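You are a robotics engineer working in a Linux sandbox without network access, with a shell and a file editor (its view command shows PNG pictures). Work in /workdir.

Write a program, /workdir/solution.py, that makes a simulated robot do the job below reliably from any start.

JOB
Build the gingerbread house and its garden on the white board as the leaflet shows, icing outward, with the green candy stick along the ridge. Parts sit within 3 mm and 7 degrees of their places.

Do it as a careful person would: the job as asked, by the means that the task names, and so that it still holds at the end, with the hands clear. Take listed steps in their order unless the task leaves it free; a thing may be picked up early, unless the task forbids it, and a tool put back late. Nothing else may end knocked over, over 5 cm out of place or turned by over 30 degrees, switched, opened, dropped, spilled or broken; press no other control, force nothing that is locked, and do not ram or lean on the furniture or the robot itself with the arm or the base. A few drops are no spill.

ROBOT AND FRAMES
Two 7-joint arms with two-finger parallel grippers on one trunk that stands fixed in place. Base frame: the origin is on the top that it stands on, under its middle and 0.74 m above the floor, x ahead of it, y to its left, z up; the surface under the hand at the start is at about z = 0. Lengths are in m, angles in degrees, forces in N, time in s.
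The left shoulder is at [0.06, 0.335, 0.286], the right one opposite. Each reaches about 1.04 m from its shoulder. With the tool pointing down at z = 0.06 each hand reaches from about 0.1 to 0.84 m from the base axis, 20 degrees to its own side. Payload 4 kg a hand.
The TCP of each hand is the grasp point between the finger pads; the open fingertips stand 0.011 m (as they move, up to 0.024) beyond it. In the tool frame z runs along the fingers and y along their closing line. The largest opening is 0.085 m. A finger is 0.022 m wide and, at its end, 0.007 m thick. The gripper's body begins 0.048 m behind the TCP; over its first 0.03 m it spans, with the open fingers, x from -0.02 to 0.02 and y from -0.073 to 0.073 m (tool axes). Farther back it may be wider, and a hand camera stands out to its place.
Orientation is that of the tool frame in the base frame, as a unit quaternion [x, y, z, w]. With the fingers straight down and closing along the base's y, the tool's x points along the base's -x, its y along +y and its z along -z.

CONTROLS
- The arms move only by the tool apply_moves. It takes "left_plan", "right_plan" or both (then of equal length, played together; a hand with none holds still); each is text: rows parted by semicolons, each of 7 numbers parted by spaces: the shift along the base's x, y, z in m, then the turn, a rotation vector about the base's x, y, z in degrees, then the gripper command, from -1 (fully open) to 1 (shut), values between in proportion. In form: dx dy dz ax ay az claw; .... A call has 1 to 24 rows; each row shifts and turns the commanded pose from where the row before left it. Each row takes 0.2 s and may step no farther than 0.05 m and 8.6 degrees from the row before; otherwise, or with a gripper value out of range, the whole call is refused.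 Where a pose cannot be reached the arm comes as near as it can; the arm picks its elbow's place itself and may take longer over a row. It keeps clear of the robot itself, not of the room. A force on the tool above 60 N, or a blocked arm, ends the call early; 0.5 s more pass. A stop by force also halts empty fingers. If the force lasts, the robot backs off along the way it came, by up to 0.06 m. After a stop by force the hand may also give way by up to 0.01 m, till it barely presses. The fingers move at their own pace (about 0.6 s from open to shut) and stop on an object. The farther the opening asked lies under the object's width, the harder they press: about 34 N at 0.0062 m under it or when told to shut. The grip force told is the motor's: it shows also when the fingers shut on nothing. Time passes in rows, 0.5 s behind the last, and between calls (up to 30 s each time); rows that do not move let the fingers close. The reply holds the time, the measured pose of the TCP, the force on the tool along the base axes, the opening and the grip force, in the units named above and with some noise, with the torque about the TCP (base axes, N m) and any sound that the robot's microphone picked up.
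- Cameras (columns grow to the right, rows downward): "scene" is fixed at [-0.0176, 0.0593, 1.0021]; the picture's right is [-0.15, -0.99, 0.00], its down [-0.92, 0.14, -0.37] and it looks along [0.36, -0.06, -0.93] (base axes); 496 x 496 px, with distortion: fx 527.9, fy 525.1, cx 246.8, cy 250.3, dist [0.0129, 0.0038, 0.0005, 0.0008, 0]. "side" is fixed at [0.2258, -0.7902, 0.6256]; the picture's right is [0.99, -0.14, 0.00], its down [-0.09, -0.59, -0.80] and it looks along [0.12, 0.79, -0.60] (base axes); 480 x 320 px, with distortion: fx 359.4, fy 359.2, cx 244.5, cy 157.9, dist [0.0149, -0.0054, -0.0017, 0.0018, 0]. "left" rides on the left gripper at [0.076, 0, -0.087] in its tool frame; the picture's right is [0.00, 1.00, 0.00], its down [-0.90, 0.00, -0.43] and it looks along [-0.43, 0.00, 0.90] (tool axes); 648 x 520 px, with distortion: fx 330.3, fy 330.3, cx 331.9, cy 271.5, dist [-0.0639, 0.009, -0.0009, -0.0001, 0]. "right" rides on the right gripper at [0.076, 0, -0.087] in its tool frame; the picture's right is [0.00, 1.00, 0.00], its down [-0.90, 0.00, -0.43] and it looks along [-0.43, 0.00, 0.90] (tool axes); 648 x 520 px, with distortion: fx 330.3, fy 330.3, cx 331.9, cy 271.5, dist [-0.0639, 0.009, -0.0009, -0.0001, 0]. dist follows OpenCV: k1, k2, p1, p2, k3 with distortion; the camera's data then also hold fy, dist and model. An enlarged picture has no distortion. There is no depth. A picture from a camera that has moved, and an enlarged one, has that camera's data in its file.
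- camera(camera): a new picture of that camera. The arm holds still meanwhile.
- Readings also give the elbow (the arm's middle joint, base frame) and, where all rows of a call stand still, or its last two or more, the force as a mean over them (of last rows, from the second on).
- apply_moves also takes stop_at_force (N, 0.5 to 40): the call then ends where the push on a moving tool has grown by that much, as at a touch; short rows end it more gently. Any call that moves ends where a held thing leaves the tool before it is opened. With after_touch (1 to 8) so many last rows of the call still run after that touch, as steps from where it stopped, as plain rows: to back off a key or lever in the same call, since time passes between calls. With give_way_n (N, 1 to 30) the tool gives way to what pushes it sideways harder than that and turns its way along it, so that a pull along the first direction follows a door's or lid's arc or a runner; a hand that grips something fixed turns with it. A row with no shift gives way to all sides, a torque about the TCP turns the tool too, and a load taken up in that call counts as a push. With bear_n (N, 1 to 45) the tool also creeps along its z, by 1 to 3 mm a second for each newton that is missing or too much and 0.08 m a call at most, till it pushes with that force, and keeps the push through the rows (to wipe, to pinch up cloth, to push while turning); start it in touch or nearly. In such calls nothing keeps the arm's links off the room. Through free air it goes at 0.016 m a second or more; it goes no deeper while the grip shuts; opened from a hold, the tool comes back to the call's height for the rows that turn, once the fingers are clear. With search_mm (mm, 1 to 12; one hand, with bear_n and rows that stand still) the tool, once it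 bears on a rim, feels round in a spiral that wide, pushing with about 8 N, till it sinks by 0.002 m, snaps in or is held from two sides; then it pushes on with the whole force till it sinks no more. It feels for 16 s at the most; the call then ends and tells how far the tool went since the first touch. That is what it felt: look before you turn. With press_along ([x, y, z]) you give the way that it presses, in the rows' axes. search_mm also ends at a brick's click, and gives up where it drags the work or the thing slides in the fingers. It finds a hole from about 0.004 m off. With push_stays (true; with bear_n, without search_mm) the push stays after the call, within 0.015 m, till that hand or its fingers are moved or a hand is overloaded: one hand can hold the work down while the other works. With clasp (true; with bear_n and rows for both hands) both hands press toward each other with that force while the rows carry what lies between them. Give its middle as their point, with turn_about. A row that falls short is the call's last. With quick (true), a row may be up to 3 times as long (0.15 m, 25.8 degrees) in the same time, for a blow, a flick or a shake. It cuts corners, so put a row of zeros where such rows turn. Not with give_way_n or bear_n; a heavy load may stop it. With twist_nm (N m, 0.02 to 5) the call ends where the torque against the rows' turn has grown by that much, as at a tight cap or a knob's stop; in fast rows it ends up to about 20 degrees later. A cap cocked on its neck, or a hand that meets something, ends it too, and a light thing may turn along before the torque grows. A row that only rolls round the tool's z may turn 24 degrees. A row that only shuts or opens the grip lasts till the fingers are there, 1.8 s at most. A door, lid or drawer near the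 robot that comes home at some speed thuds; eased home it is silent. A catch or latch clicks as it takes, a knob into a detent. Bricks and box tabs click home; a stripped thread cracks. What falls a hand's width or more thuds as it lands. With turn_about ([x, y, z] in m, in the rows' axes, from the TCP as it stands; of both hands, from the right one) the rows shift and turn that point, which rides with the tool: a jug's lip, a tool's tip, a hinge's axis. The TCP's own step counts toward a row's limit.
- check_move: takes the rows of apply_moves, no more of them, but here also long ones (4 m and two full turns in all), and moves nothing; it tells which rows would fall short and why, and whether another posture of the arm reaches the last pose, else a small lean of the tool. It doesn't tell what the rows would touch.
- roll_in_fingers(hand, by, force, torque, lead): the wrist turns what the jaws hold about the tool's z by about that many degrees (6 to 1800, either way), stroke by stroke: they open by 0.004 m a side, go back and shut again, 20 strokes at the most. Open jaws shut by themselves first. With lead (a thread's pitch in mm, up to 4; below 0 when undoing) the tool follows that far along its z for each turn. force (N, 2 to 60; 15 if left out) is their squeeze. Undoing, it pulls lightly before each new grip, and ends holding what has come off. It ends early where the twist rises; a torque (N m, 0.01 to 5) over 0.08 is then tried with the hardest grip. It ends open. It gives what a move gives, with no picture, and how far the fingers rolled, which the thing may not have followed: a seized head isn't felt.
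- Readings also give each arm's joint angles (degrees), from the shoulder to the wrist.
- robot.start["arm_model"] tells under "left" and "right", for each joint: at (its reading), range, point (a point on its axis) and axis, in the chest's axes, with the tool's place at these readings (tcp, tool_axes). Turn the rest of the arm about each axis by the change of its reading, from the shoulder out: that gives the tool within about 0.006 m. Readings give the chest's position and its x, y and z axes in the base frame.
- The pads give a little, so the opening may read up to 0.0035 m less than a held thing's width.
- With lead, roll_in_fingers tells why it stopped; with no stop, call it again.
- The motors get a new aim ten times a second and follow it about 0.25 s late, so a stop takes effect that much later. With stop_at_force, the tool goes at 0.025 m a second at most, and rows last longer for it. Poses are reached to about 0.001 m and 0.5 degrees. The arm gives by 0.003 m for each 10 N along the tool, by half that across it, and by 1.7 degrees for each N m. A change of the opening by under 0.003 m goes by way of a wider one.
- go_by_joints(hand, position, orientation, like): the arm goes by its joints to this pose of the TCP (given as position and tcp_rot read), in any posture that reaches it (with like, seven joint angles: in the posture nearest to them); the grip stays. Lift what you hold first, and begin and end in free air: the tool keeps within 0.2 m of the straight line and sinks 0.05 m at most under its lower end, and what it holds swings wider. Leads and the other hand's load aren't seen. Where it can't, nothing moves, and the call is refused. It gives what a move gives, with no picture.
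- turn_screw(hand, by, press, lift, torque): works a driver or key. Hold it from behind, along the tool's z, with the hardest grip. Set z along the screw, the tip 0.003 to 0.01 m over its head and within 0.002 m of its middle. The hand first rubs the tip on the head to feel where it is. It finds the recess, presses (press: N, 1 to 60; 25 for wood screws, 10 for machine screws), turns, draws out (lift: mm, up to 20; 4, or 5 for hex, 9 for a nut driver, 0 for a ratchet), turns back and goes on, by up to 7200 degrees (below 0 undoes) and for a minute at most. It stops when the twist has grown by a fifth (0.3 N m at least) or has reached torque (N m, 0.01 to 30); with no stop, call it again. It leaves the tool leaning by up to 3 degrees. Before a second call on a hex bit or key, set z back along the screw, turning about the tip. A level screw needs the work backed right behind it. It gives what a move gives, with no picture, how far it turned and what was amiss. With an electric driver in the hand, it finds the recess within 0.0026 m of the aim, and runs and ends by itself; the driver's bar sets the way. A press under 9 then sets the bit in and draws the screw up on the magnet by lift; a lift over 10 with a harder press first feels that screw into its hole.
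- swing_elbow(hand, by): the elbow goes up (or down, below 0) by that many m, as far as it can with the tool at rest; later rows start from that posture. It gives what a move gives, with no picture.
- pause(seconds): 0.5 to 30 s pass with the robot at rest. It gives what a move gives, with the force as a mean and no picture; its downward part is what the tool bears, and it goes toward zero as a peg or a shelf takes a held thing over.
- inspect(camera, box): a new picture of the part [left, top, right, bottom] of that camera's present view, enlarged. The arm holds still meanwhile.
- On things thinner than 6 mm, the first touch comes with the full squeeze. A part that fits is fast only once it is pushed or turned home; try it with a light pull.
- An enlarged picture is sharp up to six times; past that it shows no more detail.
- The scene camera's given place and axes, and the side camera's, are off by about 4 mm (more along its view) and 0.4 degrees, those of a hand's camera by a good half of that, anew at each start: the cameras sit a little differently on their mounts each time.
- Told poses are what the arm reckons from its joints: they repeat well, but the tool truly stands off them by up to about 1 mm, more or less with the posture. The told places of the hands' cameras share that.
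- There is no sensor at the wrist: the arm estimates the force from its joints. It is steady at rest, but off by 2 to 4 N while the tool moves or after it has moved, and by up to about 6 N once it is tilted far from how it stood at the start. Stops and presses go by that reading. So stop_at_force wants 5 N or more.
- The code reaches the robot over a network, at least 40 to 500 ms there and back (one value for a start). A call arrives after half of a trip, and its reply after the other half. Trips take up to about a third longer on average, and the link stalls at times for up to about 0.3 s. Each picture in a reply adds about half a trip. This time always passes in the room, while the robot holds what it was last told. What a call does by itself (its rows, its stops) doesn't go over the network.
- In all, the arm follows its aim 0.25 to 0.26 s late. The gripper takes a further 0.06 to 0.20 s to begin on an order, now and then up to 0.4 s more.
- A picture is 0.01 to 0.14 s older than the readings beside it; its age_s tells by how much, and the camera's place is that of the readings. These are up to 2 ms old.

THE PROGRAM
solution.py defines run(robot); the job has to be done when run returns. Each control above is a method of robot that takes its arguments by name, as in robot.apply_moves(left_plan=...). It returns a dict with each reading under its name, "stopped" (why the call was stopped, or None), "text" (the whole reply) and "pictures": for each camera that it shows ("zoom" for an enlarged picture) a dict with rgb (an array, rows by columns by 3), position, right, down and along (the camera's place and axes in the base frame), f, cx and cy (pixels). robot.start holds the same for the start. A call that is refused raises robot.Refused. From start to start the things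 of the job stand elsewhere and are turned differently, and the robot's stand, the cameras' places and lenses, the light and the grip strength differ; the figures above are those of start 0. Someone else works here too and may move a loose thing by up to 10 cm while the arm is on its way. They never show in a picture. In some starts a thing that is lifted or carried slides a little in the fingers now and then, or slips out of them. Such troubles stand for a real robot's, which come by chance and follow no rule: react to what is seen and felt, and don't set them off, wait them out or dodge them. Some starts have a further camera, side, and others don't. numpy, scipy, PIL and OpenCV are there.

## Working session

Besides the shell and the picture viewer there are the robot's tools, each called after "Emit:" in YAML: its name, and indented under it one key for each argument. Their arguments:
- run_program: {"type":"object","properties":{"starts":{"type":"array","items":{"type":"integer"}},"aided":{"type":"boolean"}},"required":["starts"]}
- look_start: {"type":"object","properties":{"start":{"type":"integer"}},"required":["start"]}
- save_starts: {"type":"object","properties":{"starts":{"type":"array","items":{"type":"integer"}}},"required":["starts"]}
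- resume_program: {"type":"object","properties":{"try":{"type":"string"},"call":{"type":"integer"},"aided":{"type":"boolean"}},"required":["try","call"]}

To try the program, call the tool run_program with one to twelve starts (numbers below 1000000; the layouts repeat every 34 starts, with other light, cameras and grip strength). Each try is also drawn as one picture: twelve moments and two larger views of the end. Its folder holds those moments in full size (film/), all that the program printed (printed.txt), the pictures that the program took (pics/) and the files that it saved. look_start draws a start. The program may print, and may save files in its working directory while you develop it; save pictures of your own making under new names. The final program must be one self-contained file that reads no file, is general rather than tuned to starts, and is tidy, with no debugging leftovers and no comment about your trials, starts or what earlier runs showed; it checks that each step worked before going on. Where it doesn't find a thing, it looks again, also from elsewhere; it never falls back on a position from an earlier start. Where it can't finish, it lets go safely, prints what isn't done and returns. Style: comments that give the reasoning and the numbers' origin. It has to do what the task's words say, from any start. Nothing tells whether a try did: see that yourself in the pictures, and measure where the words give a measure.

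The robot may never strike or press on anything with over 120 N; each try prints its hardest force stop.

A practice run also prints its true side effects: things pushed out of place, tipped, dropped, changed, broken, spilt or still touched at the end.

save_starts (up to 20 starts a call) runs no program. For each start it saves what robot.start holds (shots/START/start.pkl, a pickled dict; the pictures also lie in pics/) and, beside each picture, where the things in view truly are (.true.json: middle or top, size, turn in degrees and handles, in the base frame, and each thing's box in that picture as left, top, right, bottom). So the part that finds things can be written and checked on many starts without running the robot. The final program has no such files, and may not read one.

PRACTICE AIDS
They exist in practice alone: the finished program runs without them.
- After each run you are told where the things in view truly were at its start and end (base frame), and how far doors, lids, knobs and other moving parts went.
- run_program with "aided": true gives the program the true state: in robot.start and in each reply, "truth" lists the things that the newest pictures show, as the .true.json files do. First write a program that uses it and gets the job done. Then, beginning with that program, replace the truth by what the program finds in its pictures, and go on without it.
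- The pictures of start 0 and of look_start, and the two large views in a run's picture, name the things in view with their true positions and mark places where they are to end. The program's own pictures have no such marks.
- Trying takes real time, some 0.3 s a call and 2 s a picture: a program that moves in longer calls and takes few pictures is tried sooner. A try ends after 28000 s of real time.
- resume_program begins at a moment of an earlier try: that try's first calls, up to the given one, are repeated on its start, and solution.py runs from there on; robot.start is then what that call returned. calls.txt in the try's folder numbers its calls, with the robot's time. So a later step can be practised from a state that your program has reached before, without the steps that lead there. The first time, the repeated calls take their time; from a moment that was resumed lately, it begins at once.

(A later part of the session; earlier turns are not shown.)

Emit:
run_program:
  starts: [107,330,113,341,343,346,350,352,355,356,358,362]

```text
start 107: the program ran to its end; ended at 1481 s after 654 calls; force stops 0; side effects: none; picture: runs/039_start107/film.png
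truly, at the start (base frame, m): slotted house board middle [0.363, -0.102, 0.01], turned -80.0 degrees; gingerbread side wall middle [0.175, 0.15, 0.047], turned -83.0 degrees; gingerbread door gable middle [0.266, 0.161, 0.064], turned -83.0 degrees; gingerbread roof middle [0.358, 0.172, 0.056], turned -83.0 degrees; gingerbread fence middle [0.3, -0.348, 0.034], turned -89.0 degrees; candy cane middle [0.332, -0.423, 0.044], turned 1.0 degrees; gingerbread side wall middle [0.221, 0.156, 0.047], turned -83.0 degrees; gingerbread window gable middle [0.312, 0.167, 0.064], turned -83.0 degrees; gingerbread roof middle [0.403, 0.178, 0.056], turned -83.0 degrees; gingerbread fence middle [0.346, -0.347, 0.034], turned -89.0 degrees; candy cane middle [0.392, -0.422, 0.044], turned 1.0 degrees; gingerbread door piece middle [0.254, -0.349, 0.04], turned -89.0 degrees; tabbed tree half middle [0.392, -0.347, 0.048], turned -89.0 degrees; pointed tree half middle [0.437, -0.346, 0.051], turned -89.0 degrees; lollipop middle [0.085, -0.426, 0.008], turned 126.0 degrees; candy stick middle [0.44, -0.421, 0.069], turned 1.0 degrees
truly, at the end (base frame, m): slotted house board middle [0.363, -0.102, 0.01], turned -80.0 degrees; gingerbread side wall middle [0.377, -0.034, 0.045], turned -171.0 degrees; gingerbread door gable middle [0.339, -0.081, 0.073], turned -80.0 degrees; gingerbread roof middle [0.377, -0.039, 0.096], turned -171.0 degrees; gingerbread fence middle [0.269, -0.038, 0.032], turned -80.0 degrees; candy cane middle [0.294, -0.044, 0.046], turned 100.0 degrees; gingerbread side wall middle [0.39, -0.112, 0.045], turned 10.0 degrees; gingerbread window gable middle [0.428, -0.066, 0.073], turned 100.0 degrees; gingerbread roof middle [0.39, -0.108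, 0.096], turned 9.0 degrees; gingerbread fence middle [0.287, -0.144, 0.032], turned 100.0 degrees; candy cane middle [0.308, -0.129, 0.046], turned -81.0 degrees; gingerbread door piece middle [0.33, -0.082, 0.038], turned -80.0 degrees; tabbed tree half middle [0.412, -0.179, 0.046], turned -80.0 degrees; pointed tree half middle [0.412, -0.179, 0.06], turned -171.0 degrees; lollipop middle [0.32, -0.205, 0.046], turned 176.0 degrees; candy stick middle [0.385, -0.073, 0.132], turned -80.0 degrees
392 !! right cane: it has shifted too far in the fingers
396 !! right cane: it slipped out of the fingers
429 !! right cane: the fingers closed to 24.4 mm
443 !! right cane: the fingers closed to 24.4 mm
458 !! right cane: the fingers closed to 24.4 mm
473 !! right cane: the fingers closed to 25.2 mm
489 !! right cane: it slipped out of the fingers
512 !! right cane: it slipped out of the fingers
654 the house and its garden are built

start 330: the program ran to its end; ended at 628 s after 376 calls; force stops 0; side effects: none; picture: runs/039_start330/film.png
truly, at the start (base frame, m): slotted house board middle [0.376, -0.239, 0.01], turned -84.0 degrees; gingerbread side wall middle [0.134, 0.051, 0.047], turned -98.0 degrees; gingerbread door gable middle [0.225, 0.038, 0.064], turned -98.0 degrees; gingerbread roof middle [0.316, 0.025, 0.056], turned -98.0 degrees; gingerbread fence middle [0.162, -0.47, 0.034], turned -86.0 degrees; candy cane middle [0.198, -0.543, 0.044], turned 4.0 degrees; gingerbread side wall middle [0.179, 0.045, 0.047], turned -98.0 degrees; gingerbread window gable middle [0.27, 0.031, 0.064], turned -98.0 degrees; gingerbread roof middle [0.361, 0.018, 0.056], turned -98.0 degrees; gingerbread fence middle [0.207, -0.467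, 0.034], turned -86.0 degrees; candy cane middle [0.258, -0.538, 0.044], turned 4.0 degrees; gingerbread door piece middle [0.116, -0.474, 0.04], turned -86.0 degrees; tabbed tree half middle [0.253, -0.463, 0.048], turned -86.0 degrees; pointed tree half middle [0.299, -0.46, 0.051], turned -86.0 degrees; lollipop middle [0.452, -0.533, 0.008], turned -138.0 degrees; candy stick middle [0.306, -0.535, 0.069], turned 4.0 degrees
truly, at the end (base frame, m): slotted house board middle [0.376, -0.239, 0.01], turned -84.0 degrees; gingerbread side wall middle [0.402, -0.251, 0.045], turned 7.0 degrees; gingerbread door gable middle [0.353, -0.216, 0.073], turned -84.0 degrees; gingerbread roof middle [0.402, -0.246, 0.096], turned 7.0 degrees; gingerbread fence middle [0.298, -0.277, 0.032], turned -84.0 degrees; candy cane middle [0.198, -0.543, 0.044], turned 4.0 degrees; gingerbread side wall middle [0.393, -0.171, 0.045], turned -173.0 degrees; gingerbread window gable middle [0.442, -0.206, 0.073], turned 97.0 degrees; gingerbread roof middle [0.393, -0.176, 0.096], turned -173.0 degrees; gingerbread fence middle [0.285, -0.169, 0.032], turned 96.0 degrees; candy cane middle [0.258, -0.538, 0.044], turned 4.0 degrees; gingerbread door piece middle [0.344, -0.218, 0.038], turned -84.0 degrees; tabbed tree half middle [0.42, -0.32, 0.046], turned -84.0 degrees; pointed tree half middle [0.42, -0.32, 0.06], turned 6.0 degrees; lollipop middle [0.452, -0.533, 0.008], turned -138.0 degrees; candy stick middle [0.397, -0.211, 0.132], turned 97.0 degrees
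157 !! door: it has slid in the fingers
276 !! right roof: it has slid in the fingers
CRASH n _dump
    p = _pk.Pickler(open(path, "wb")); p.persistent_id = lambda o: _ids.get(id(o)); p.dump(obj)
                                                                                    ~~~~~~^^^^^
_pickle.PicklingError: Can't pickle <class '<run_path>.Stop'>: import of module '<run_path>' failed

start 113: the program ran to its end; ended at 797 s after 482 calls; force stops 0; side effects: none; picture: runs/039_start113/film.png
truly, at the start (base frame, m): slotted house board middle [0.306, -0.144, 0.01], turned 14.0 degrees; gingerbread side wall middle [0.164, 0.175, 0.047], turned -114.0 degrees; gingerbread door gable middle [0.248, 0.138, 0.064], turned -114.0 degrees; gingerbread roof middle [0.333, 0.101, 0.056], turned -114.0 degrees; gingerbread fence middle [0.241, -0.335, 0.034], turned -90.0 degrees; candy cane middle [0.273, -0.41, 0.044], turned 0.0 degrees; gingerbread side wall middle [0.206, 0.156, 0.047], turned -114.0 degrees; gingerbread window gable middle [0.291, 0.119, 0.064], turned -114.0 degrees; gingerbread roof middle [0.375, 0.082, 0.056], turned -114.0 degrees; gingerbread fence middle [0.287, -0.335, 0.034], turned -90.0 degrees; candy cane middle [0.333, -0.41, 0.044], turned 0.0 degrees; gingerbread door piece middle [0.195, -0.335, 0.04], turned -90.0 degrees; tabbed tree half middle [0.333, -0.335, 0.048], turned -90.0 degrees; pointed tree half middle [0.379, -0.335, 0.051], turned -90.0 degrees; lollipop middle [0.241, -0.516, 0.008], turned -94.0 degrees; candy stick middle [0.38, -0.41, 0.069], turned 0.0 degrees
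truly, at the end (base frame, m): slotted house board middle [0.306, -0.144, 0.01], turned 14.0 degrees; gingerbread side wall middle [0.315, -0.116, 0.045], turned 104.0 degrees; gingerbread door gable middle [0.286, -0.17, 0.073], turned 14.0 degrees; gingerbread roof middle [0.242, -0.134, 0.096], turned -76.0 degrees; gingerbread fence middle [0.248, -0.242, 0.032], turned -166.0 degrees; candy cane middle [0.253, -0.217, 0.046], turned -166.0 degrees; gingerbread side wall middle [0.237, -0.135, 0.045], turned -76.0 degrees; gingerbread window gable middle [0.265, -0.082, 0.073], turned -166.0 degrees; gingerbread roof middle [0.31, -0.118, 0.096], turned 104.0 degrees; gingerbread fence middle [0.353, -0.217, 0.032], turned -167.0 degrees; candy cane middle [0.337, -0.196, 0.046], turned 14.0 degrees; gingerbread door piece middle [0.288, -0.179, 0.038], turned 14.0 degrees; tabbed tree half middle [0.38, -0.09, 0.046], turned -166.0 degrees; pointed tree half middle [0.38, -0.09, 0.06], turned -76.0 degrees; lollipop middle [0.412, -0.18, 0.046], turned -147.0 degrees; candy stick middle [0.276, -0.126, 0.132], turned 14.0 degrees
482 the house and its garden are built

start 341: the program ran to its end; ended at 1143 s after 550 calls; force stops 0; side effects: none; picture: runs/039_start341/film.png
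truly, at the start (base frame, m): slotted house board middle [0.216, -0.02, 0.01], turned 105.0 degrees; gingerbread side wall middle [0.228, 0.229, 0.047], turned -91.0 degrees; gingerbread door gable middle [0.32, 0.228, 0.064], turned -91.0 degrees; gingerbread roof middle [0.412, 0.227, 0.056], turned -91.0 degrees; gingerbread fence middle [0.245, -0.324, 0.034], turned -93.0 degrees; candy cane middle [0.273, -0.4, 0.044], turned -3.0 degrees; gingerbread side wall middle [0.274, 0.229, 0.047], turned -91.0 degrees; gingerbread window gable middle [0.366, 0.228, 0.064], turned -91.0 degrees; gingerbread roof middle [0.458, 0.227, 0.056], turned -91.0 degrees; gingerbread fence middle [0.291, -0.326, 0.034], turned -93.0 degrees; candy cane middle [0.332, -0.404, 0.044], turned -3.0 degrees; gingerbread door piece middle [0.199, -0.321, 0.04], turned -93.0 degrees; tabbed tree half middle [0.337, -0.329, 0.048], turned -93.0 degrees; pointed tree half middle [0.383, -0.332, 0.051], turned -93.0 degrees; lollipop middle [0.427, -0.103, 0.008], turned -52.0 degrees; candy stick middle [0.38, -0.407, 0.069], turned -3.0 degrees
truly, at the end (base frame, m): slotted house board middle [0.216, -0.02, 0.01], turned 105.0 degrees; gingerbread side wall middle [0.188, -0.012, 0.045], turned -165.0 degrees; gingerbread door gable middle [0.242, -0.039, 0.073], turned 105.0 degrees; gingerbread roof middle [0.207, -0.084, 0.096], turned 15.0 degrees; gingerbread fence middle [0.315, -0.076, 0.032], turned -75.0 degrees; candy cane middle [0.289, -0.071, 0.046], turned -74.0 degrees; gingerbread side wall middle [0.208, -0.089, 0.045], turned 15.0 degrees; gingerbread window gable middle [0.154, -0.062, 0.073], turned -75.0 degrees; gingerbread roof middle [0.189, -0.017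, 0.096], turned -165.0 degrees; gingerbread fence middle [0.287, 0.029, 0.032], turned -75.0 degrees; candy cane middle [0.268, 0.012, 0.046], turned 103.0 degrees; gingerbread door piece middle [0.25, -0.037, 0.038], turned 105.0 degrees; tabbed tree half middle [0.16, 0.054, 0.046], turned 105.0 degrees; pointed tree half middle [0.16, 0.054, 0.06], turned 15.0 degrees; lollipop middle [0.248, 0.086, 0.046], turned -82.0 degrees; candy stick middle [0.196, -0.051, 0.132], turned 105.0 degrees
309 !! left fence: it slipped out of the fingers
428 !! left cane: it slipped out of the fingers
550 the house and its garden are built

start 343: the program ran to its end; ended at 1064 s after 527 calls; force stops 0; side effects: none; picture: runs/039_start343/film.png
truly, at the start (base frame, m): slotted house board middle [0.35, 0.149, 0.01], turned -16.0 degrees; gingerbread side wall middle [0.26, 0.397, 0.047], turned -92.0 degrees; gingerbread door gable middle [0.352, 0.393, 0.064], turned -92.0 degrees; gingerbread roof middle [0.444, 0.39, 0.056], turned -92.0 degrees; gingerbread fence middle [0.209, -0.118, 0.034], turned -100.0 degrees; candy cane middle [0.227, -0.197, 0.044], turned -10.0 degrees; gingerbread side wall middle [0.306, 0.395, 0.047], turned -92.0 degrees; gingerbread window gable middle [0.398, 0.391, 0.064], turned -92.0 degrees; gingerbread roof middle [0.49, 0.388, 0.056], turned -92.0 degrees; gingerbread fence middle [0.254, -0.126, 0.034], turned -100.0 degrees; candy cane middle [0.286, -0.207, 0.044], turned -10.0 degrees; gingerbread door piece middle [0.163, -0.11, 0.04], turned -100.0 degrees; tabbed tree half middle [0.299, -0.134, 0.048], turned -100.0 degrees; pointed tree half middle [0.345, -0.141, 0.051], turned -100.0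 degrees; lollipop middle [0.072, 0.131, 0.008], turned 62.0 degrees; candy stick middle [0.333, -0.215, 0.069], turned -10.0 degrees
truly, at the end (base frame, m): slotted house board middle [0.35, 0.149, 0.01], turned -16.0 degrees; gingerbread side wall middle [0.295, 0.191, 0.045], turned -106.0 degrees; gingerbread door gable middle [0.321, 0.137, 0.073], turned -16.0 degrees; gingerbread roof middle [0.3, 0.19, 0.096], turned -106.0 degrees; gingerbread fence middle [0.355, 0.061, 0.032], turned 164.0 degrees; candy cane middle [0.351, 0.088, 0.046], turned -17.0 degrees; gingerbread side wall middle [0.372, 0.169, 0.045], turned 74.0 degrees; gingerbread window gable middle [0.346, 0.223, 0.073], turned 164.0 degrees; gingerbread roof middle [0.367, 0.169, 0.096], turned 74.0 degrees; gingerbread fence middle [0.251, 0.092, 0.032], turned -16.0 degrees; candy cane middle [0.249, 0.128, 0.024], turned -138.0 degrees; gingerbread door piece middle [0.318, 0.127, 0.038], turned -16.0 degrees; tabbed tree half middle [0.442, 0.158, 0.046], turned -16.0 degrees; pointed tree half middle [0.442, 0.158, 0.06], turned -107.0 degrees; lollipop middle [0.423, 0.064, 0.046], turned -158.0 degrees; candy stick middle [0.333, 0.178, 0.132], turned 164.0 degrees
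184 !! pointed tree half: it slipped out of the fingers
386 !! left cane: it slipped out of the fingers
400 !! left cane: no arm can take it to its place
463 !! lollipop: the right arm fell short
511 !! left cane: no arm can take it to its place
517 !! left cane: no arm can take it to its place
527 not done: left cane

start 346: the program ran to its end; ended at 811 s after 413 calls; force stops 0; side effects: none; picture: runs/039_start346/film.png
truly, at the start (base frame, m): slotted house board middle [0.294, 0.078, 0.01], turned -173.0 degrees; gingerbread side wall middle [0.234, 0.306, 0.047], turned -83.0 degrees; gingerbread door gable middle [0.326, 0.317, 0.064], turned -83.0 degrees; gingerbread roof middle [0.417, 0.328, 0.056], turned -83.0 degrees; gingerbread fence middle [0.255, -0.207, 0.034], turned -98.0 degrees; candy cane middle [0.276, -0.285, 0.044], turned -8.0 degrees; gingerbread side wall middle [0.28, 0.311, 0.047], turned -83.0 degrees; gingerbread window gable middle [0.371, 0.322, 0.064], turned -83.0 degrees; gingerbread roof middle [0.463, 0.333, 0.056], turned -83.0 degrees; gingerbread fence middle [0.3, -0.213, 0.034], turned -98.0 degrees; candy cane middle [0.335, -0.293, 0.044], turned -8.0 degrees; gingerbread door piece middle [0.209, -0.201, 0.04], turned -98.0 degrees; tabbed tree half middle [0.346, -0.219, 0.048], turned -98.0 degrees; pointed tree half middle [0.391, -0.225, 0.051], turned -98.0 degrees; lollipop middle [0.136, -0.079, 0.008], turned 85.0 degrees; candy stick middle [0.382, -0.299, 0.069], turned -8.0 degrees
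truly, at the end (base frame, m): slotted house board middle [0.294, 0.078, 0.01], turned -173.0 degrees; gingerbread side wall middle [0.282, 0.051, 0.045], turned -83.0 degrees; gingerbread door gable middle [0.317, 0.101, 0.073], turned -173.0 degrees; gingerbread roof middle [0.356, 0.061, 0.096], turned 97.0 degrees; gingerbread fence middle [0.363, 0.169, 0.032], turned -173.0 degrees; candy cane middle [0.354, 0.144, 0.046], turned 8.0 degrees; gingerbread side wall middle [0.362, 0.061, 0.045], turned 97.0 degrees; gingerbread window gable middle [0.327, 0.012, 0.073], turned 7.0 degrees; gingerbread roof middle [0.287, 0.051, 0.096], turned -83.0 degrees; gingerbread fence middle [0.255, 0.156, 0.032], turned 7.0 degrees; candy cane middle [0.269, 0.134, 0.046], turned -173.0 degrees; gingerbread door piece middle [0.081, -0.041, 0.016], turned 24.0 degrees; tabbed tree half middle [0.214, 0.033, 0.046], turned 7.0 degrees; pointed tree half middle [0.214, 0.034, 0.06], turned -83.0 degrees; lollipop middle [0.189, 0.332, 0.008], turned 29.0 degrees; candy stick middle [0.322, 0.056, 0.132], turned -173.0 degrees
138 !! door: it slipped out of the fingers
152 !! door: no arm can take it to its place
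257 !! candy stick: it has slid in the fingers
393 !! lollipop: it slipped out of the fingers
409 !! lollipop: no arm can take it to its place
413 not done: door, lollipop

start 350: the program ran to its end; ended at 999 s after 504 calls; force stops 0; side effects: none; picture: runs/039_start350/film.png
truly, at the start (base frame, m): slotted house board middle [0.334, 0.137, 0.01], turned 168.0 degrees; gingerbread side wall middle [0.256, 0.362, 0.047], turned -78.0 degrees; gingerbread door gable middle [0.346, 0.381, 0.064], turned -78.0 degrees; gingerbread roof middle [0.436, 0.399, 0.056], turned -78.0 degrees; gingerbread fence middle [0.152, -0.11, 0.034], turned -104.0 degrees; candy cane middle [0.164, -0.19, 0.044], turned -14.0 degrees; gingerbread side wall middle [0.301, 0.372, 0.047], turned -78.0 degrees; gingerbread window gable middle [0.391, 0.39, 0.064], turned -78.0 degrees; gingerbread roof middle [0.481, 0.408, 0.056], turned -78.0 degrees; gingerbread fence middle [0.196, -0.121, 0.034], turned -104.0 degrees; candy cane middle [0.223, -0.205, 0.044], turned -14.0 degrees; gingerbread door piece middle [0.107, -0.099, 0.04], turned -104.0 degrees; tabbed tree half middle [0.241, -0.132, 0.048], turned -104.0 degrees; pointed tree half middle [0.286, -0.143, 0.051], turned -104.0 degrees; lollipop middle [0.441, -0.142, 0.008], turned 27.0 degrees; candy stick middle [0.269, -0.216, 0.069], turned -14.0 degrees
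truly, at the end (base frame, m): slotted house board middle [0.334, 0.137, 0.01], turned 168.0 degrees; gingerbread side wall middle [0.315, 0.115, 0.045], turned -102.0 degrees; gingerbread door gable middle [0.363, 0.15, 0.073], turned 168.0 degrees; gingerbread roof middle [0.32, 0.113, 0.096], turned -102.0 degrees; gingerbread fence middle [0.428, 0.201, 0.032], turned -12.0 degrees; candy cane middle [0.413, 0.179, 0.046], turned -11.0 degrees; gingerbread side wall middle [0.393, 0.098, 0.045], turned 78.0 degrees; gingerbread window gable middle [0.345, 0.063, 0.073], turned -12.0 degrees; gingerbread roof middle [0.388, 0.1, 0.096], turned 78.0 degrees; gingerbread fence middle [0.323, 0.223, 0.032], turned -12.0 degrees; candy cane middle [0.33, 0.198, 0.046], turned 165.0 degrees; gingerbread door piece middle [0.366, 0.16, 0.038], turned 168.0 degrees; tabbed tree half middle [0.244, 0.12, 0.046], turned 168.0 degrees; pointed tree half middle [0.244, 0.12, 0.06], turned -102.0 degrees; lollipop middle [0.256, 0.214, 0.046], turned -53.0 degrees; candy stick middle [0.354, 0.106, 0.132], turned 168.0 degrees
233 !! right roof: it has slid in the fingers
263 !! candy stick: it slipped out of the fingers
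323 !! left fence: it slipped out of the fingers
504 the house and its garden are built

start 352: the program ran to its end; ended at 655 s after 401 calls; force stops 0; side effects: gh tree0 is still touched; picture: runs/039_start352/film.png
truly, at the start (base frame, m): slotted house board middle [0.336, 0.004, 0.01], turned -12.0 degrees; gingerbread side wall middle [0.193, 0.346, 0.047], turned -118.0 degrees; gingerbread door gable middle [0.274, 0.302, 0.064], turned -118.0 degrees; gingerbread roof middle [0.355, 0.259, 0.056], turned -118.0 degrees; gingerbread fence middle [0.272, -0.208, 0.034], turned -88.0 degrees; candy cane middle [0.307, -0.281, 0.044], turned 3.0 degrees; gingerbread side wall middle [0.233, 0.324, 0.047], turned -118.0 degrees; gingerbread window gable middle [0.314, 0.281, 0.064], turned -118.0 degrees; gingerbread roof middle [0.395, 0.237, 0.056], turned -118.0 degrees; gingerbread fence middle [0.318, -0.206, 0.034], turned -88.0 degrees; candy cane middle [0.367, -0.279, 0.044], turned 3.0 degrees; gingerbread door piece middle [0.226, -0.21, 0.04], turned -88.0 degrees; tabbed tree half middle [0.364, -0.204, 0.048], turned -88.0 degrees; pointed tree half middle [0.41, -0.202, 0.051], turned -88.0 degrees; lollipop middle [0.084, 0.106, 0.008], turned -121.0 degrees; candy stick middle [0.414, -0.276, 0.069], turned 2.0 degrees
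truly, at the end (base frame, m): slotted house board middle [0.336, 0.004, 0.01], turned -12.0 degrees; gingerbread side wall middle [0.355, 0.025, 0.045], turned 78.0 degrees; gingerbread door gable middle [0.307, -0.01, 0.073], turned -12.0 degrees; gingerbread roof middle [0.355, 0.259, 0.056], turned -118.0 degrees; gingerbread fence middle [0.272, -0.208, 0.034], turned -87.0 degrees; candy cane middle [0.307, -0.281, 0.044], turned 3.0 degrees; gingerbread side wall middle [0.277, 0.042, 0.045], turned -102.0 degrees; gingerbread window gable middle [0.326, 0.077, 0.073], turned 168.0 degrees; gingerbread roof middle [0.395, 0.237, 0.056], turned -118.0 degrees; gingerbread fence middle [0.318, -0.206, 0.034], turned -87.0 degrees; candy cane middle [0.367, -0.279, 0.044], turned 3.0 degrees; gingerbread door piece middle [0.305, -0.02, 0.038], turned -12.0 degrees; tabbed tree half middle [0.448, 0.282, 0.3], turned -6.0 degrees; pointed tree half middle [0.41, -0.202, 0.051], turned -87.0 degrees; lollipop middle [0.084, 0.106, 0.008], turned -121.0 degrees; candy stick middle [0.414, -0.276, 0.069], turned 3.0 degrees
205 !! tabbed tree half: it slipped out of the fingers
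245 !! tabbed tree half: it can't be made out in the fingers
257 !! tabbed tree half: it can't be made out in the fingers
269 !! tabbed tree half: it can't be made out in the fingers
281 !! tabbed tree half: it can't be made out in the fingers
293 !! tabbed tree half: it can't be made out in the fingers
305 !! tabbed tree half: it can't be made out in the fingers
317 !! tabbed tree half: it can't be made out in the fingers
329 !! tabbed tree half: it can't be made out in the fingers
341 !! tabbed tree half: it can't be made out in the fingers
353 !! tabbed tree half: it can't be made out in the fingers
365 !! tabbed tree half: it can't be made out in the fingers
377 !! tabbed tree half: it can't be made out in the fingers
389 !! pointed tree half: it can't be made out in the fingers
401 !! pointed tree half: it can't be made out in the fingers
ABORT

start 355: the program ran to its end; ended at 1351 s after 639 calls; force stops 0; side effects: none; picture: runs/039_start355/film.png
truly, at the start (base frame, m): slotted house board middle [0.289, 0.004, 0.01], turned -54.0 degrees; gingerbread side wall middle [0.203, 0.266, 0.047], turned -85.0 degrees; gingerbread door gable middle [0.295, 0.273, 0.064], turned -85.0 degrees; gingerbread roof middle [0.387, 0.281, 0.056], turned -85.0 degrees; gingerbread fence middle [0.269, -0.266, 0.034], turned -79.0 degrees; candy cane middle [0.315, -0.333, 0.044], turned 11.0 degrees; gingerbread side wall middle [0.249, 0.269, 0.047], turned -85.0 degrees; gingerbread window gable middle [0.341, 0.277, 0.064], turned -85.0 degrees; gingerbread roof middle [0.432, 0.284, 0.056], turned -85.0 degrees; gingerbread fence middle [0.315, -0.257, 0.034], turned -79.0 degrees; candy cane middle [0.373, -0.322, 0.044], turned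 11.0 degrees; gingerbread door piece middle [0.224, -0.275, 0.04], turned -79.0 degrees; tabbed tree half middle [0.36, -0.248, 0.048], turned -79.0 degrees; pointed tree half middle [0.405, -0.239, 0.051], turned -79.0 degrees; lollipop middle [0.09, -0.229, 0.008], turned 135.0 degrees; candy stick middle [0.42, -0.313, 0.069], turned 11.0 degrees
truly, at the end (base frame, m): slotted house board middle [0.289, 0.004, 0.01], turned -54.0 degrees; gingerbread side wall middle [0.271, 0.071, 0.045], turned -144.0 degrees; gingerbread door gable middle [0.258, 0.012, 0.073], turned -54.0 degrees; gingerbread roof middle [0.274, 0.068, 0.096], turned -144.0 degrees; gingerbread fence middle [0.24, -0.068, 0.032], turned 126.0 degrees; candy cane middle [0.202, 0.024, 0.046], turned 126.0 degrees; gingerbread side wall middle [0.318, 0.007, 0.045], turned 36.0 degrees; gingerbread window gable middle [0.33, 0.066, 0.073], turned 126.0 degrees; gingerbread roof middle [0.315, 0.011, 0.096], turned 36.0 degrees; gingerbread fence middle [0.176, 0.019, 0.032], turned -54.0 degrees; candy cane middle [0.252, -0.044, 0.046], turned -54.0 degrees; gingerbread door piece middle [0.251, 0.006, 0.038], turned -53.0 degrees; tabbed tree half middle [0.367, -0.045, 0.046], turned -54.0 degrees; pointed tree half middle [0.367, -0.045, 0.06], turned -144.0 degrees; lollipop middle [0.296, -0.109, 0.046], turned -104.0 degrees; candy stick middle [0.336, -0.012, 0.026], turned -48.0 degrees
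319 !! candy stick: it slipped out of the fingers
379 !! candy stick: no arm can take it to its place
444 !! left cane: it slipped out of the fingers
465 !! left cane: it slipped out of the fingers
491 !! left cane: the fingers closed to 23.9 mm
500 !! left cane: it isn't where it was
624 !! candy stick: no arm can take it to its place
628 !! candy stick: no arm can take it to its place
639 not done: candy stick

start 356: the program ran to its end; ended at 1277 s after 574 calls; force stops 0; side effects: gh door on the floor; picture: runs/039_start356/film.png
truly, at the start (base frame, m): slotted house board middle [0.263, -0.116, 0.01], turned 180.0 degrees; gingerbread side wall middle [0.422, -0.367, 0.047], turned 84.0 degrees; gingerbread door gable middle [0.33, -0.357, 0.064], turned 84.0 degrees; gingerbread roof middle [0.239, -0.347, 0.056], turned 84.0 degrees; gingerbread fence middle [0.226, 0.136, 0.034], turned 90.0 degrees; candy cane middle [0.195, 0.21, 0.044], turned -180.0 degrees; gingerbread side wall middle [0.376, -0.362, 0.047], turned 84.0 degrees; gingerbread window gable middle [0.284, -0.352, 0.064], turned 84.0 degrees; gingerbread roof middle [0.193, -0.342, 0.056], turned 84.0 degrees; gingerbread fence middle [0.18, 0.135, 0.034], turned 90.0 degrees; candy cane middle [0.135, 0.21, 0.044], turned -180.0 degrees; gingerbread door piece middle [0.272, 0.136, 0.04], turned 90.0 degrees; tabbed tree half middle [0.134, 0.135, 0.048], turned 90.0 degrees; pointed tree half middle [0.088, 0.135, 0.051], turned 90.0 degrees; lollipop middle [0.109, 0.04, 0.009], turned 105.0 degrees; candy stick middle [0.087, 0.21, 0.069], turned -180.0 degrees
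truly, at the end (base frame, m): slotted house board middle [0.263, -0.116, 0.01], turned 180.0 degrees; gingerbread side wall middle [0.328, -0.141, 0.045], turned 90.0 degrees; gingerbread door gable middle [0.288, -0.096, 0.073], turned -180.0 degrees; gingerbread roof middle [0.441, -0.344, 0.056], turned 93.0 degrees; gingerbread fence middle [0.226, 0.136, 0.034], turned 90.0 degrees; candy cane middle [0.195, 0.21, 0.044], turned -180.0 degrees; gingerbread side wall middle [0.248, -0.141, 0.045], turned -90.0 degrees; gingerbread window gable middle [0.288, -0.186, 0.073], turned 0.0 degrees; gingerbread roof middle [0.323, -0.141, 0.096], turned 90.0 degrees; gingerbread fence middle [0.18, 0.135, 0.034], turned 90.0 degrees; candy cane middle [0.135, 0.21, 0.044], turned -180.0 degrees; gingerbread door piece middle [0.081, 0.753, -0.736], turned 58.0 degrees; tabbed tree half middle [0.178, -0.151, 0.046], turned -180.0 degrees; pointed tree half middle [0.178, -0.151, 0.06], turned -90.0 degrees; lollipop middle [0.109, 0.04, 0.009], turned 105.0 degrees; candy stick middle [0.087, 0.21, 0.069], turned -180.0 degrees
141 !! door: it slipped out of the fingers
220 !! door: it didn't go in
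281 !! door: it didn't go in
290 !! door: it slipped out of the fingers
357 !! door: no arm can take it to its place
425 !! right roof: the large rack isn't where it was
445 !! right roof: the large rack isn't where it was
465 !! right roof: the fingers didn't get there: stopped in row 11 (right hand): the force on the tool changed by as much as was asked; the commanded pose now lies on the row's line, as far along as the tool got
483 !! right roof: the fingers didn't get there: stopped in row 11 (right hand): the force on the tool changed by as much as was asked; the commanded pose now lies on the row's line, as far along as the tool got
501 !! right roof: the fingers didn't get there: stopped in row 10 (right hand): the force on the tool changed by as much as was asked; the commanded pose now lies on the row's line, as far along as the tool got
518 !! right roof: the fingers didn't get there: stopped in row 10 (right hand): the force on the tool changed by as much as was asked; the commanded pose now lies on the row's line, as far along as the tool got
536 !! right roof: the fingers didn't get there: stopped in row 10 (right hand): the force on the tool changed by as much as was asked; the commanded pose now lies on the row's line, as far along as the tool got
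551 !! right roof: the fingers didn't get there: stopped in row 10 (right hand): the force on the tool changed by as much as was asked; the commanded pose now lies on the row's line, as far along as the tool got
563 !! right roof: the fingers didn't get there: stopped in row 10 (right hand): the force on the tool changed by as much as was asked; the commanded pose now lies on the row's line, as far along as the tool got
574 !! right roof: the fingers didn't get there: stopped in row 10 (right hand): the force on the tool changed by as much as was asked; the commanded pose now lies on the row's line, as far along as the tool got
ABORT

start 358: the program ran to its end; ended at 808 s after 438 calls; force stops 0; side effects: none; picture: runs/039_start358/film.png
truly, at the start (base frame, m): slotted house board middle [0.226, -0.107, 0.01], turned 46.0 degrees; gingerbread side wall middle [0.113, 0.175, 0.047], turned -94.0 degrees; gingerbread door gable middle [0.205, 0.169, 0.064], turned -94.0 degrees; gingerbread roof middle [0.297, 0.162, 0.056], turned -94.0 degrees; gingerbread fence middle [0.191, -0.335, 0.034], turned -90.0 degrees; candy cane middle [0.223, -0.41, 0.044], turned 0.0 degrees; gingerbread side wall middle [0.159, 0.172, 0.047], turned -94.0 degrees; gingerbread window gable middle [0.251, 0.165, 0.064], turned -94.0 degrees; gingerbread roof middle [0.342, 0.159, 0.056], turned -94.0 degrees; gingerbread fence middle [0.237, -0.335, 0.034], turned -90.0 degrees; candy cane middle [0.283, -0.41, 0.044], turned 0.0 degrees; gingerbread door piece middle [0.145, -0.335, 0.04], turned -90.0 degrees; tabbed tree half middle [0.283, -0.335, 0.048], turned -90.0 degrees; pointed tree half middle [0.329, -0.335, 0.051], turned -90.0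 degrees; lollipop middle [0.433, -0.521, 0.009], turned 37.0 degrees; candy stick middle [0.33, -0.41, 0.069], turned 0.0 degrees
truly, at the end (base frame, m): slotted house board middle [0.226, -0.107, 0.01], turned 46.0 degrees; gingerbread side wall middle [0.162, -0.136, 0.045], turned -45.0 degrees; gingerbread door gable middle [0.222, -0.139, 0.073], turned 45.0 degrees; gingerbread roof middle [0.215, -0.082, 0.096], turned 135.0 degrees; gingerbread fence middle [0.305, -0.144, 0.032], turned -134.0 degrees; candy cane middle [0.219, -0.195, 0.046], turned -138.0 degrees; gingerbread side wall middle [0.218, -0.078, 0.045], turned 135.0 degrees; gingerbread window gable middle [0.158, -0.075, 0.073], turned -135.0 degrees; gingerbread roof middle [0.165, -0.132, 0.096], turned -45.0 degrees; gingerbread fence middle [0.229, -0.221, 0.032], turned -134.0 degrees; candy cane middle [0.28, -0.135, 0.046], turned 42.0 degrees; gingerbread door piece middle [0.228, -0.145, 0.038], turned 46.0 degrees; tabbed tree half middle [0.26, -0.022, 0.046], turned -134.0 degrees; pointed tree half middle [0.261, -0.023, 0.06], turned 136.0 degrees; lollipop middle [0.225, -0.16, 0.054], turned -44.0 degrees; candy stick middle [0.19, -0.107, 0.132], turned 45.0 degrees
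46 !! left wall: it slipped out of the fingers
423 !! lollipop: it slipped out of the fingers
435 !! lollipop: no arm can take it to its place
438 not done: lollipop

start 362: the program ran to its end; ended at 338 s after 138 calls; force stops 0; side effects: gh gable0 is still touched; picture: runs/039_start362/film.png
truly, at the start (base frame, m): slotted house board middle [0.305, -0.074, 0.01], turned -172.0 degrees; gingerbread side wall middle [-0.003, 0.147, 0.047], turned -87.0 degrees; gingerbread door gable middle [0.089, 0.152, 0.064], turned -87.0 degrees; gingerbread roof middle [0.181, 0.157, 0.056], turned -87.0 degrees; gingerbread fence middle [0.219, -0.288, 0.034], turned -90.0 degrees; candy cane middle [0.251, -0.362, 0.044], turned 1.0 degrees; gingerbread side wall middle [0.043, 0.149, 0.047], turned -87.0 degrees; gingerbread window gable middle [0.135, 0.154, 0.064], turned -87.0 degrees; gingerbread roof middle [0.227, 0.159, 0.056], turned -87.0 degrees; gingerbread fence middle [0.265, -0.287, 0.034], turned -90.0 degrees; candy cane middle [0.311, -0.362, 0.044], turned 0.0 degrees; gingerbread door piece middle [0.173, -0.288, 0.04], turned -90.0 degrees; tabbed tree half middle [0.311, -0.287, 0.048], turned -90.0 degrees; pointed tree half middle [0.357, -0.287, 0.051], turned -90.0 degrees; lollipop middle [0.023, -0.154, 0.008], turned 130.0 degrees; candy stick middle [0.359, -0.362, 0.069], turned 0.0 degrees
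truly, at the end (base frame, m): slotted house board middle [0.305, -0.074, 0.01], turned -172.0 degrees; gingerbread side wall middle [0.293, -0.102, 0.045], turned -82.0 degrees; gingerbread door gable middle [0.08, 0.035, 0.03], turned 108.0 degrees; gingerbread roof middle [0.188, 0.157, 0.056], turned -87.0 degrees; gingerbread fence middle [0.219, -0.288, 0.034], turned -90.0 degrees; candy cane middle [0.251, -0.362, 0.044], turned 1.0 degrees; gingerbread side wall middle [0.372, -0.091, 0.045], turned 98.0 degrees; gingerbread window gable middle [0.339, -0.14, 0.073], turned 8.0 degrees; gingerbread roof middle [0.227, 0.159, 0.056], turned -87.0 degrees; gingerbread fence middle [0.265, -0.287, 0.034], turned -90.0 degrees; candy cane middle [0.311, -0.362, 0.044], turned 0.0 degrees; gingerbread door piece middle [0.173, -0.288, 0.04], turned -90.0 degrees; tabbed tree half middle [0.311, -0.287, 0.048], turned -90.0 degrees; pointed tree half middle [0.357, -0.287, 0.051], turned -90.0 degrees; lollipop middle [0.023, -0.154, 0.008], turned 130.0 degrees; candy stick middle [0.359, -0.362, 0.069], turned 0.0 degrees
64 !! right wall: it has slid in the fingers
115 !! door gable: it slipped out of the fingers
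135 !! door gable: no arm can take it to its place
138 not done: door gable, door, tabbed tree half, pointed tree half, left roof, right roof, candy stick, left fence, right fence, left cane, right cane, lollipop
```

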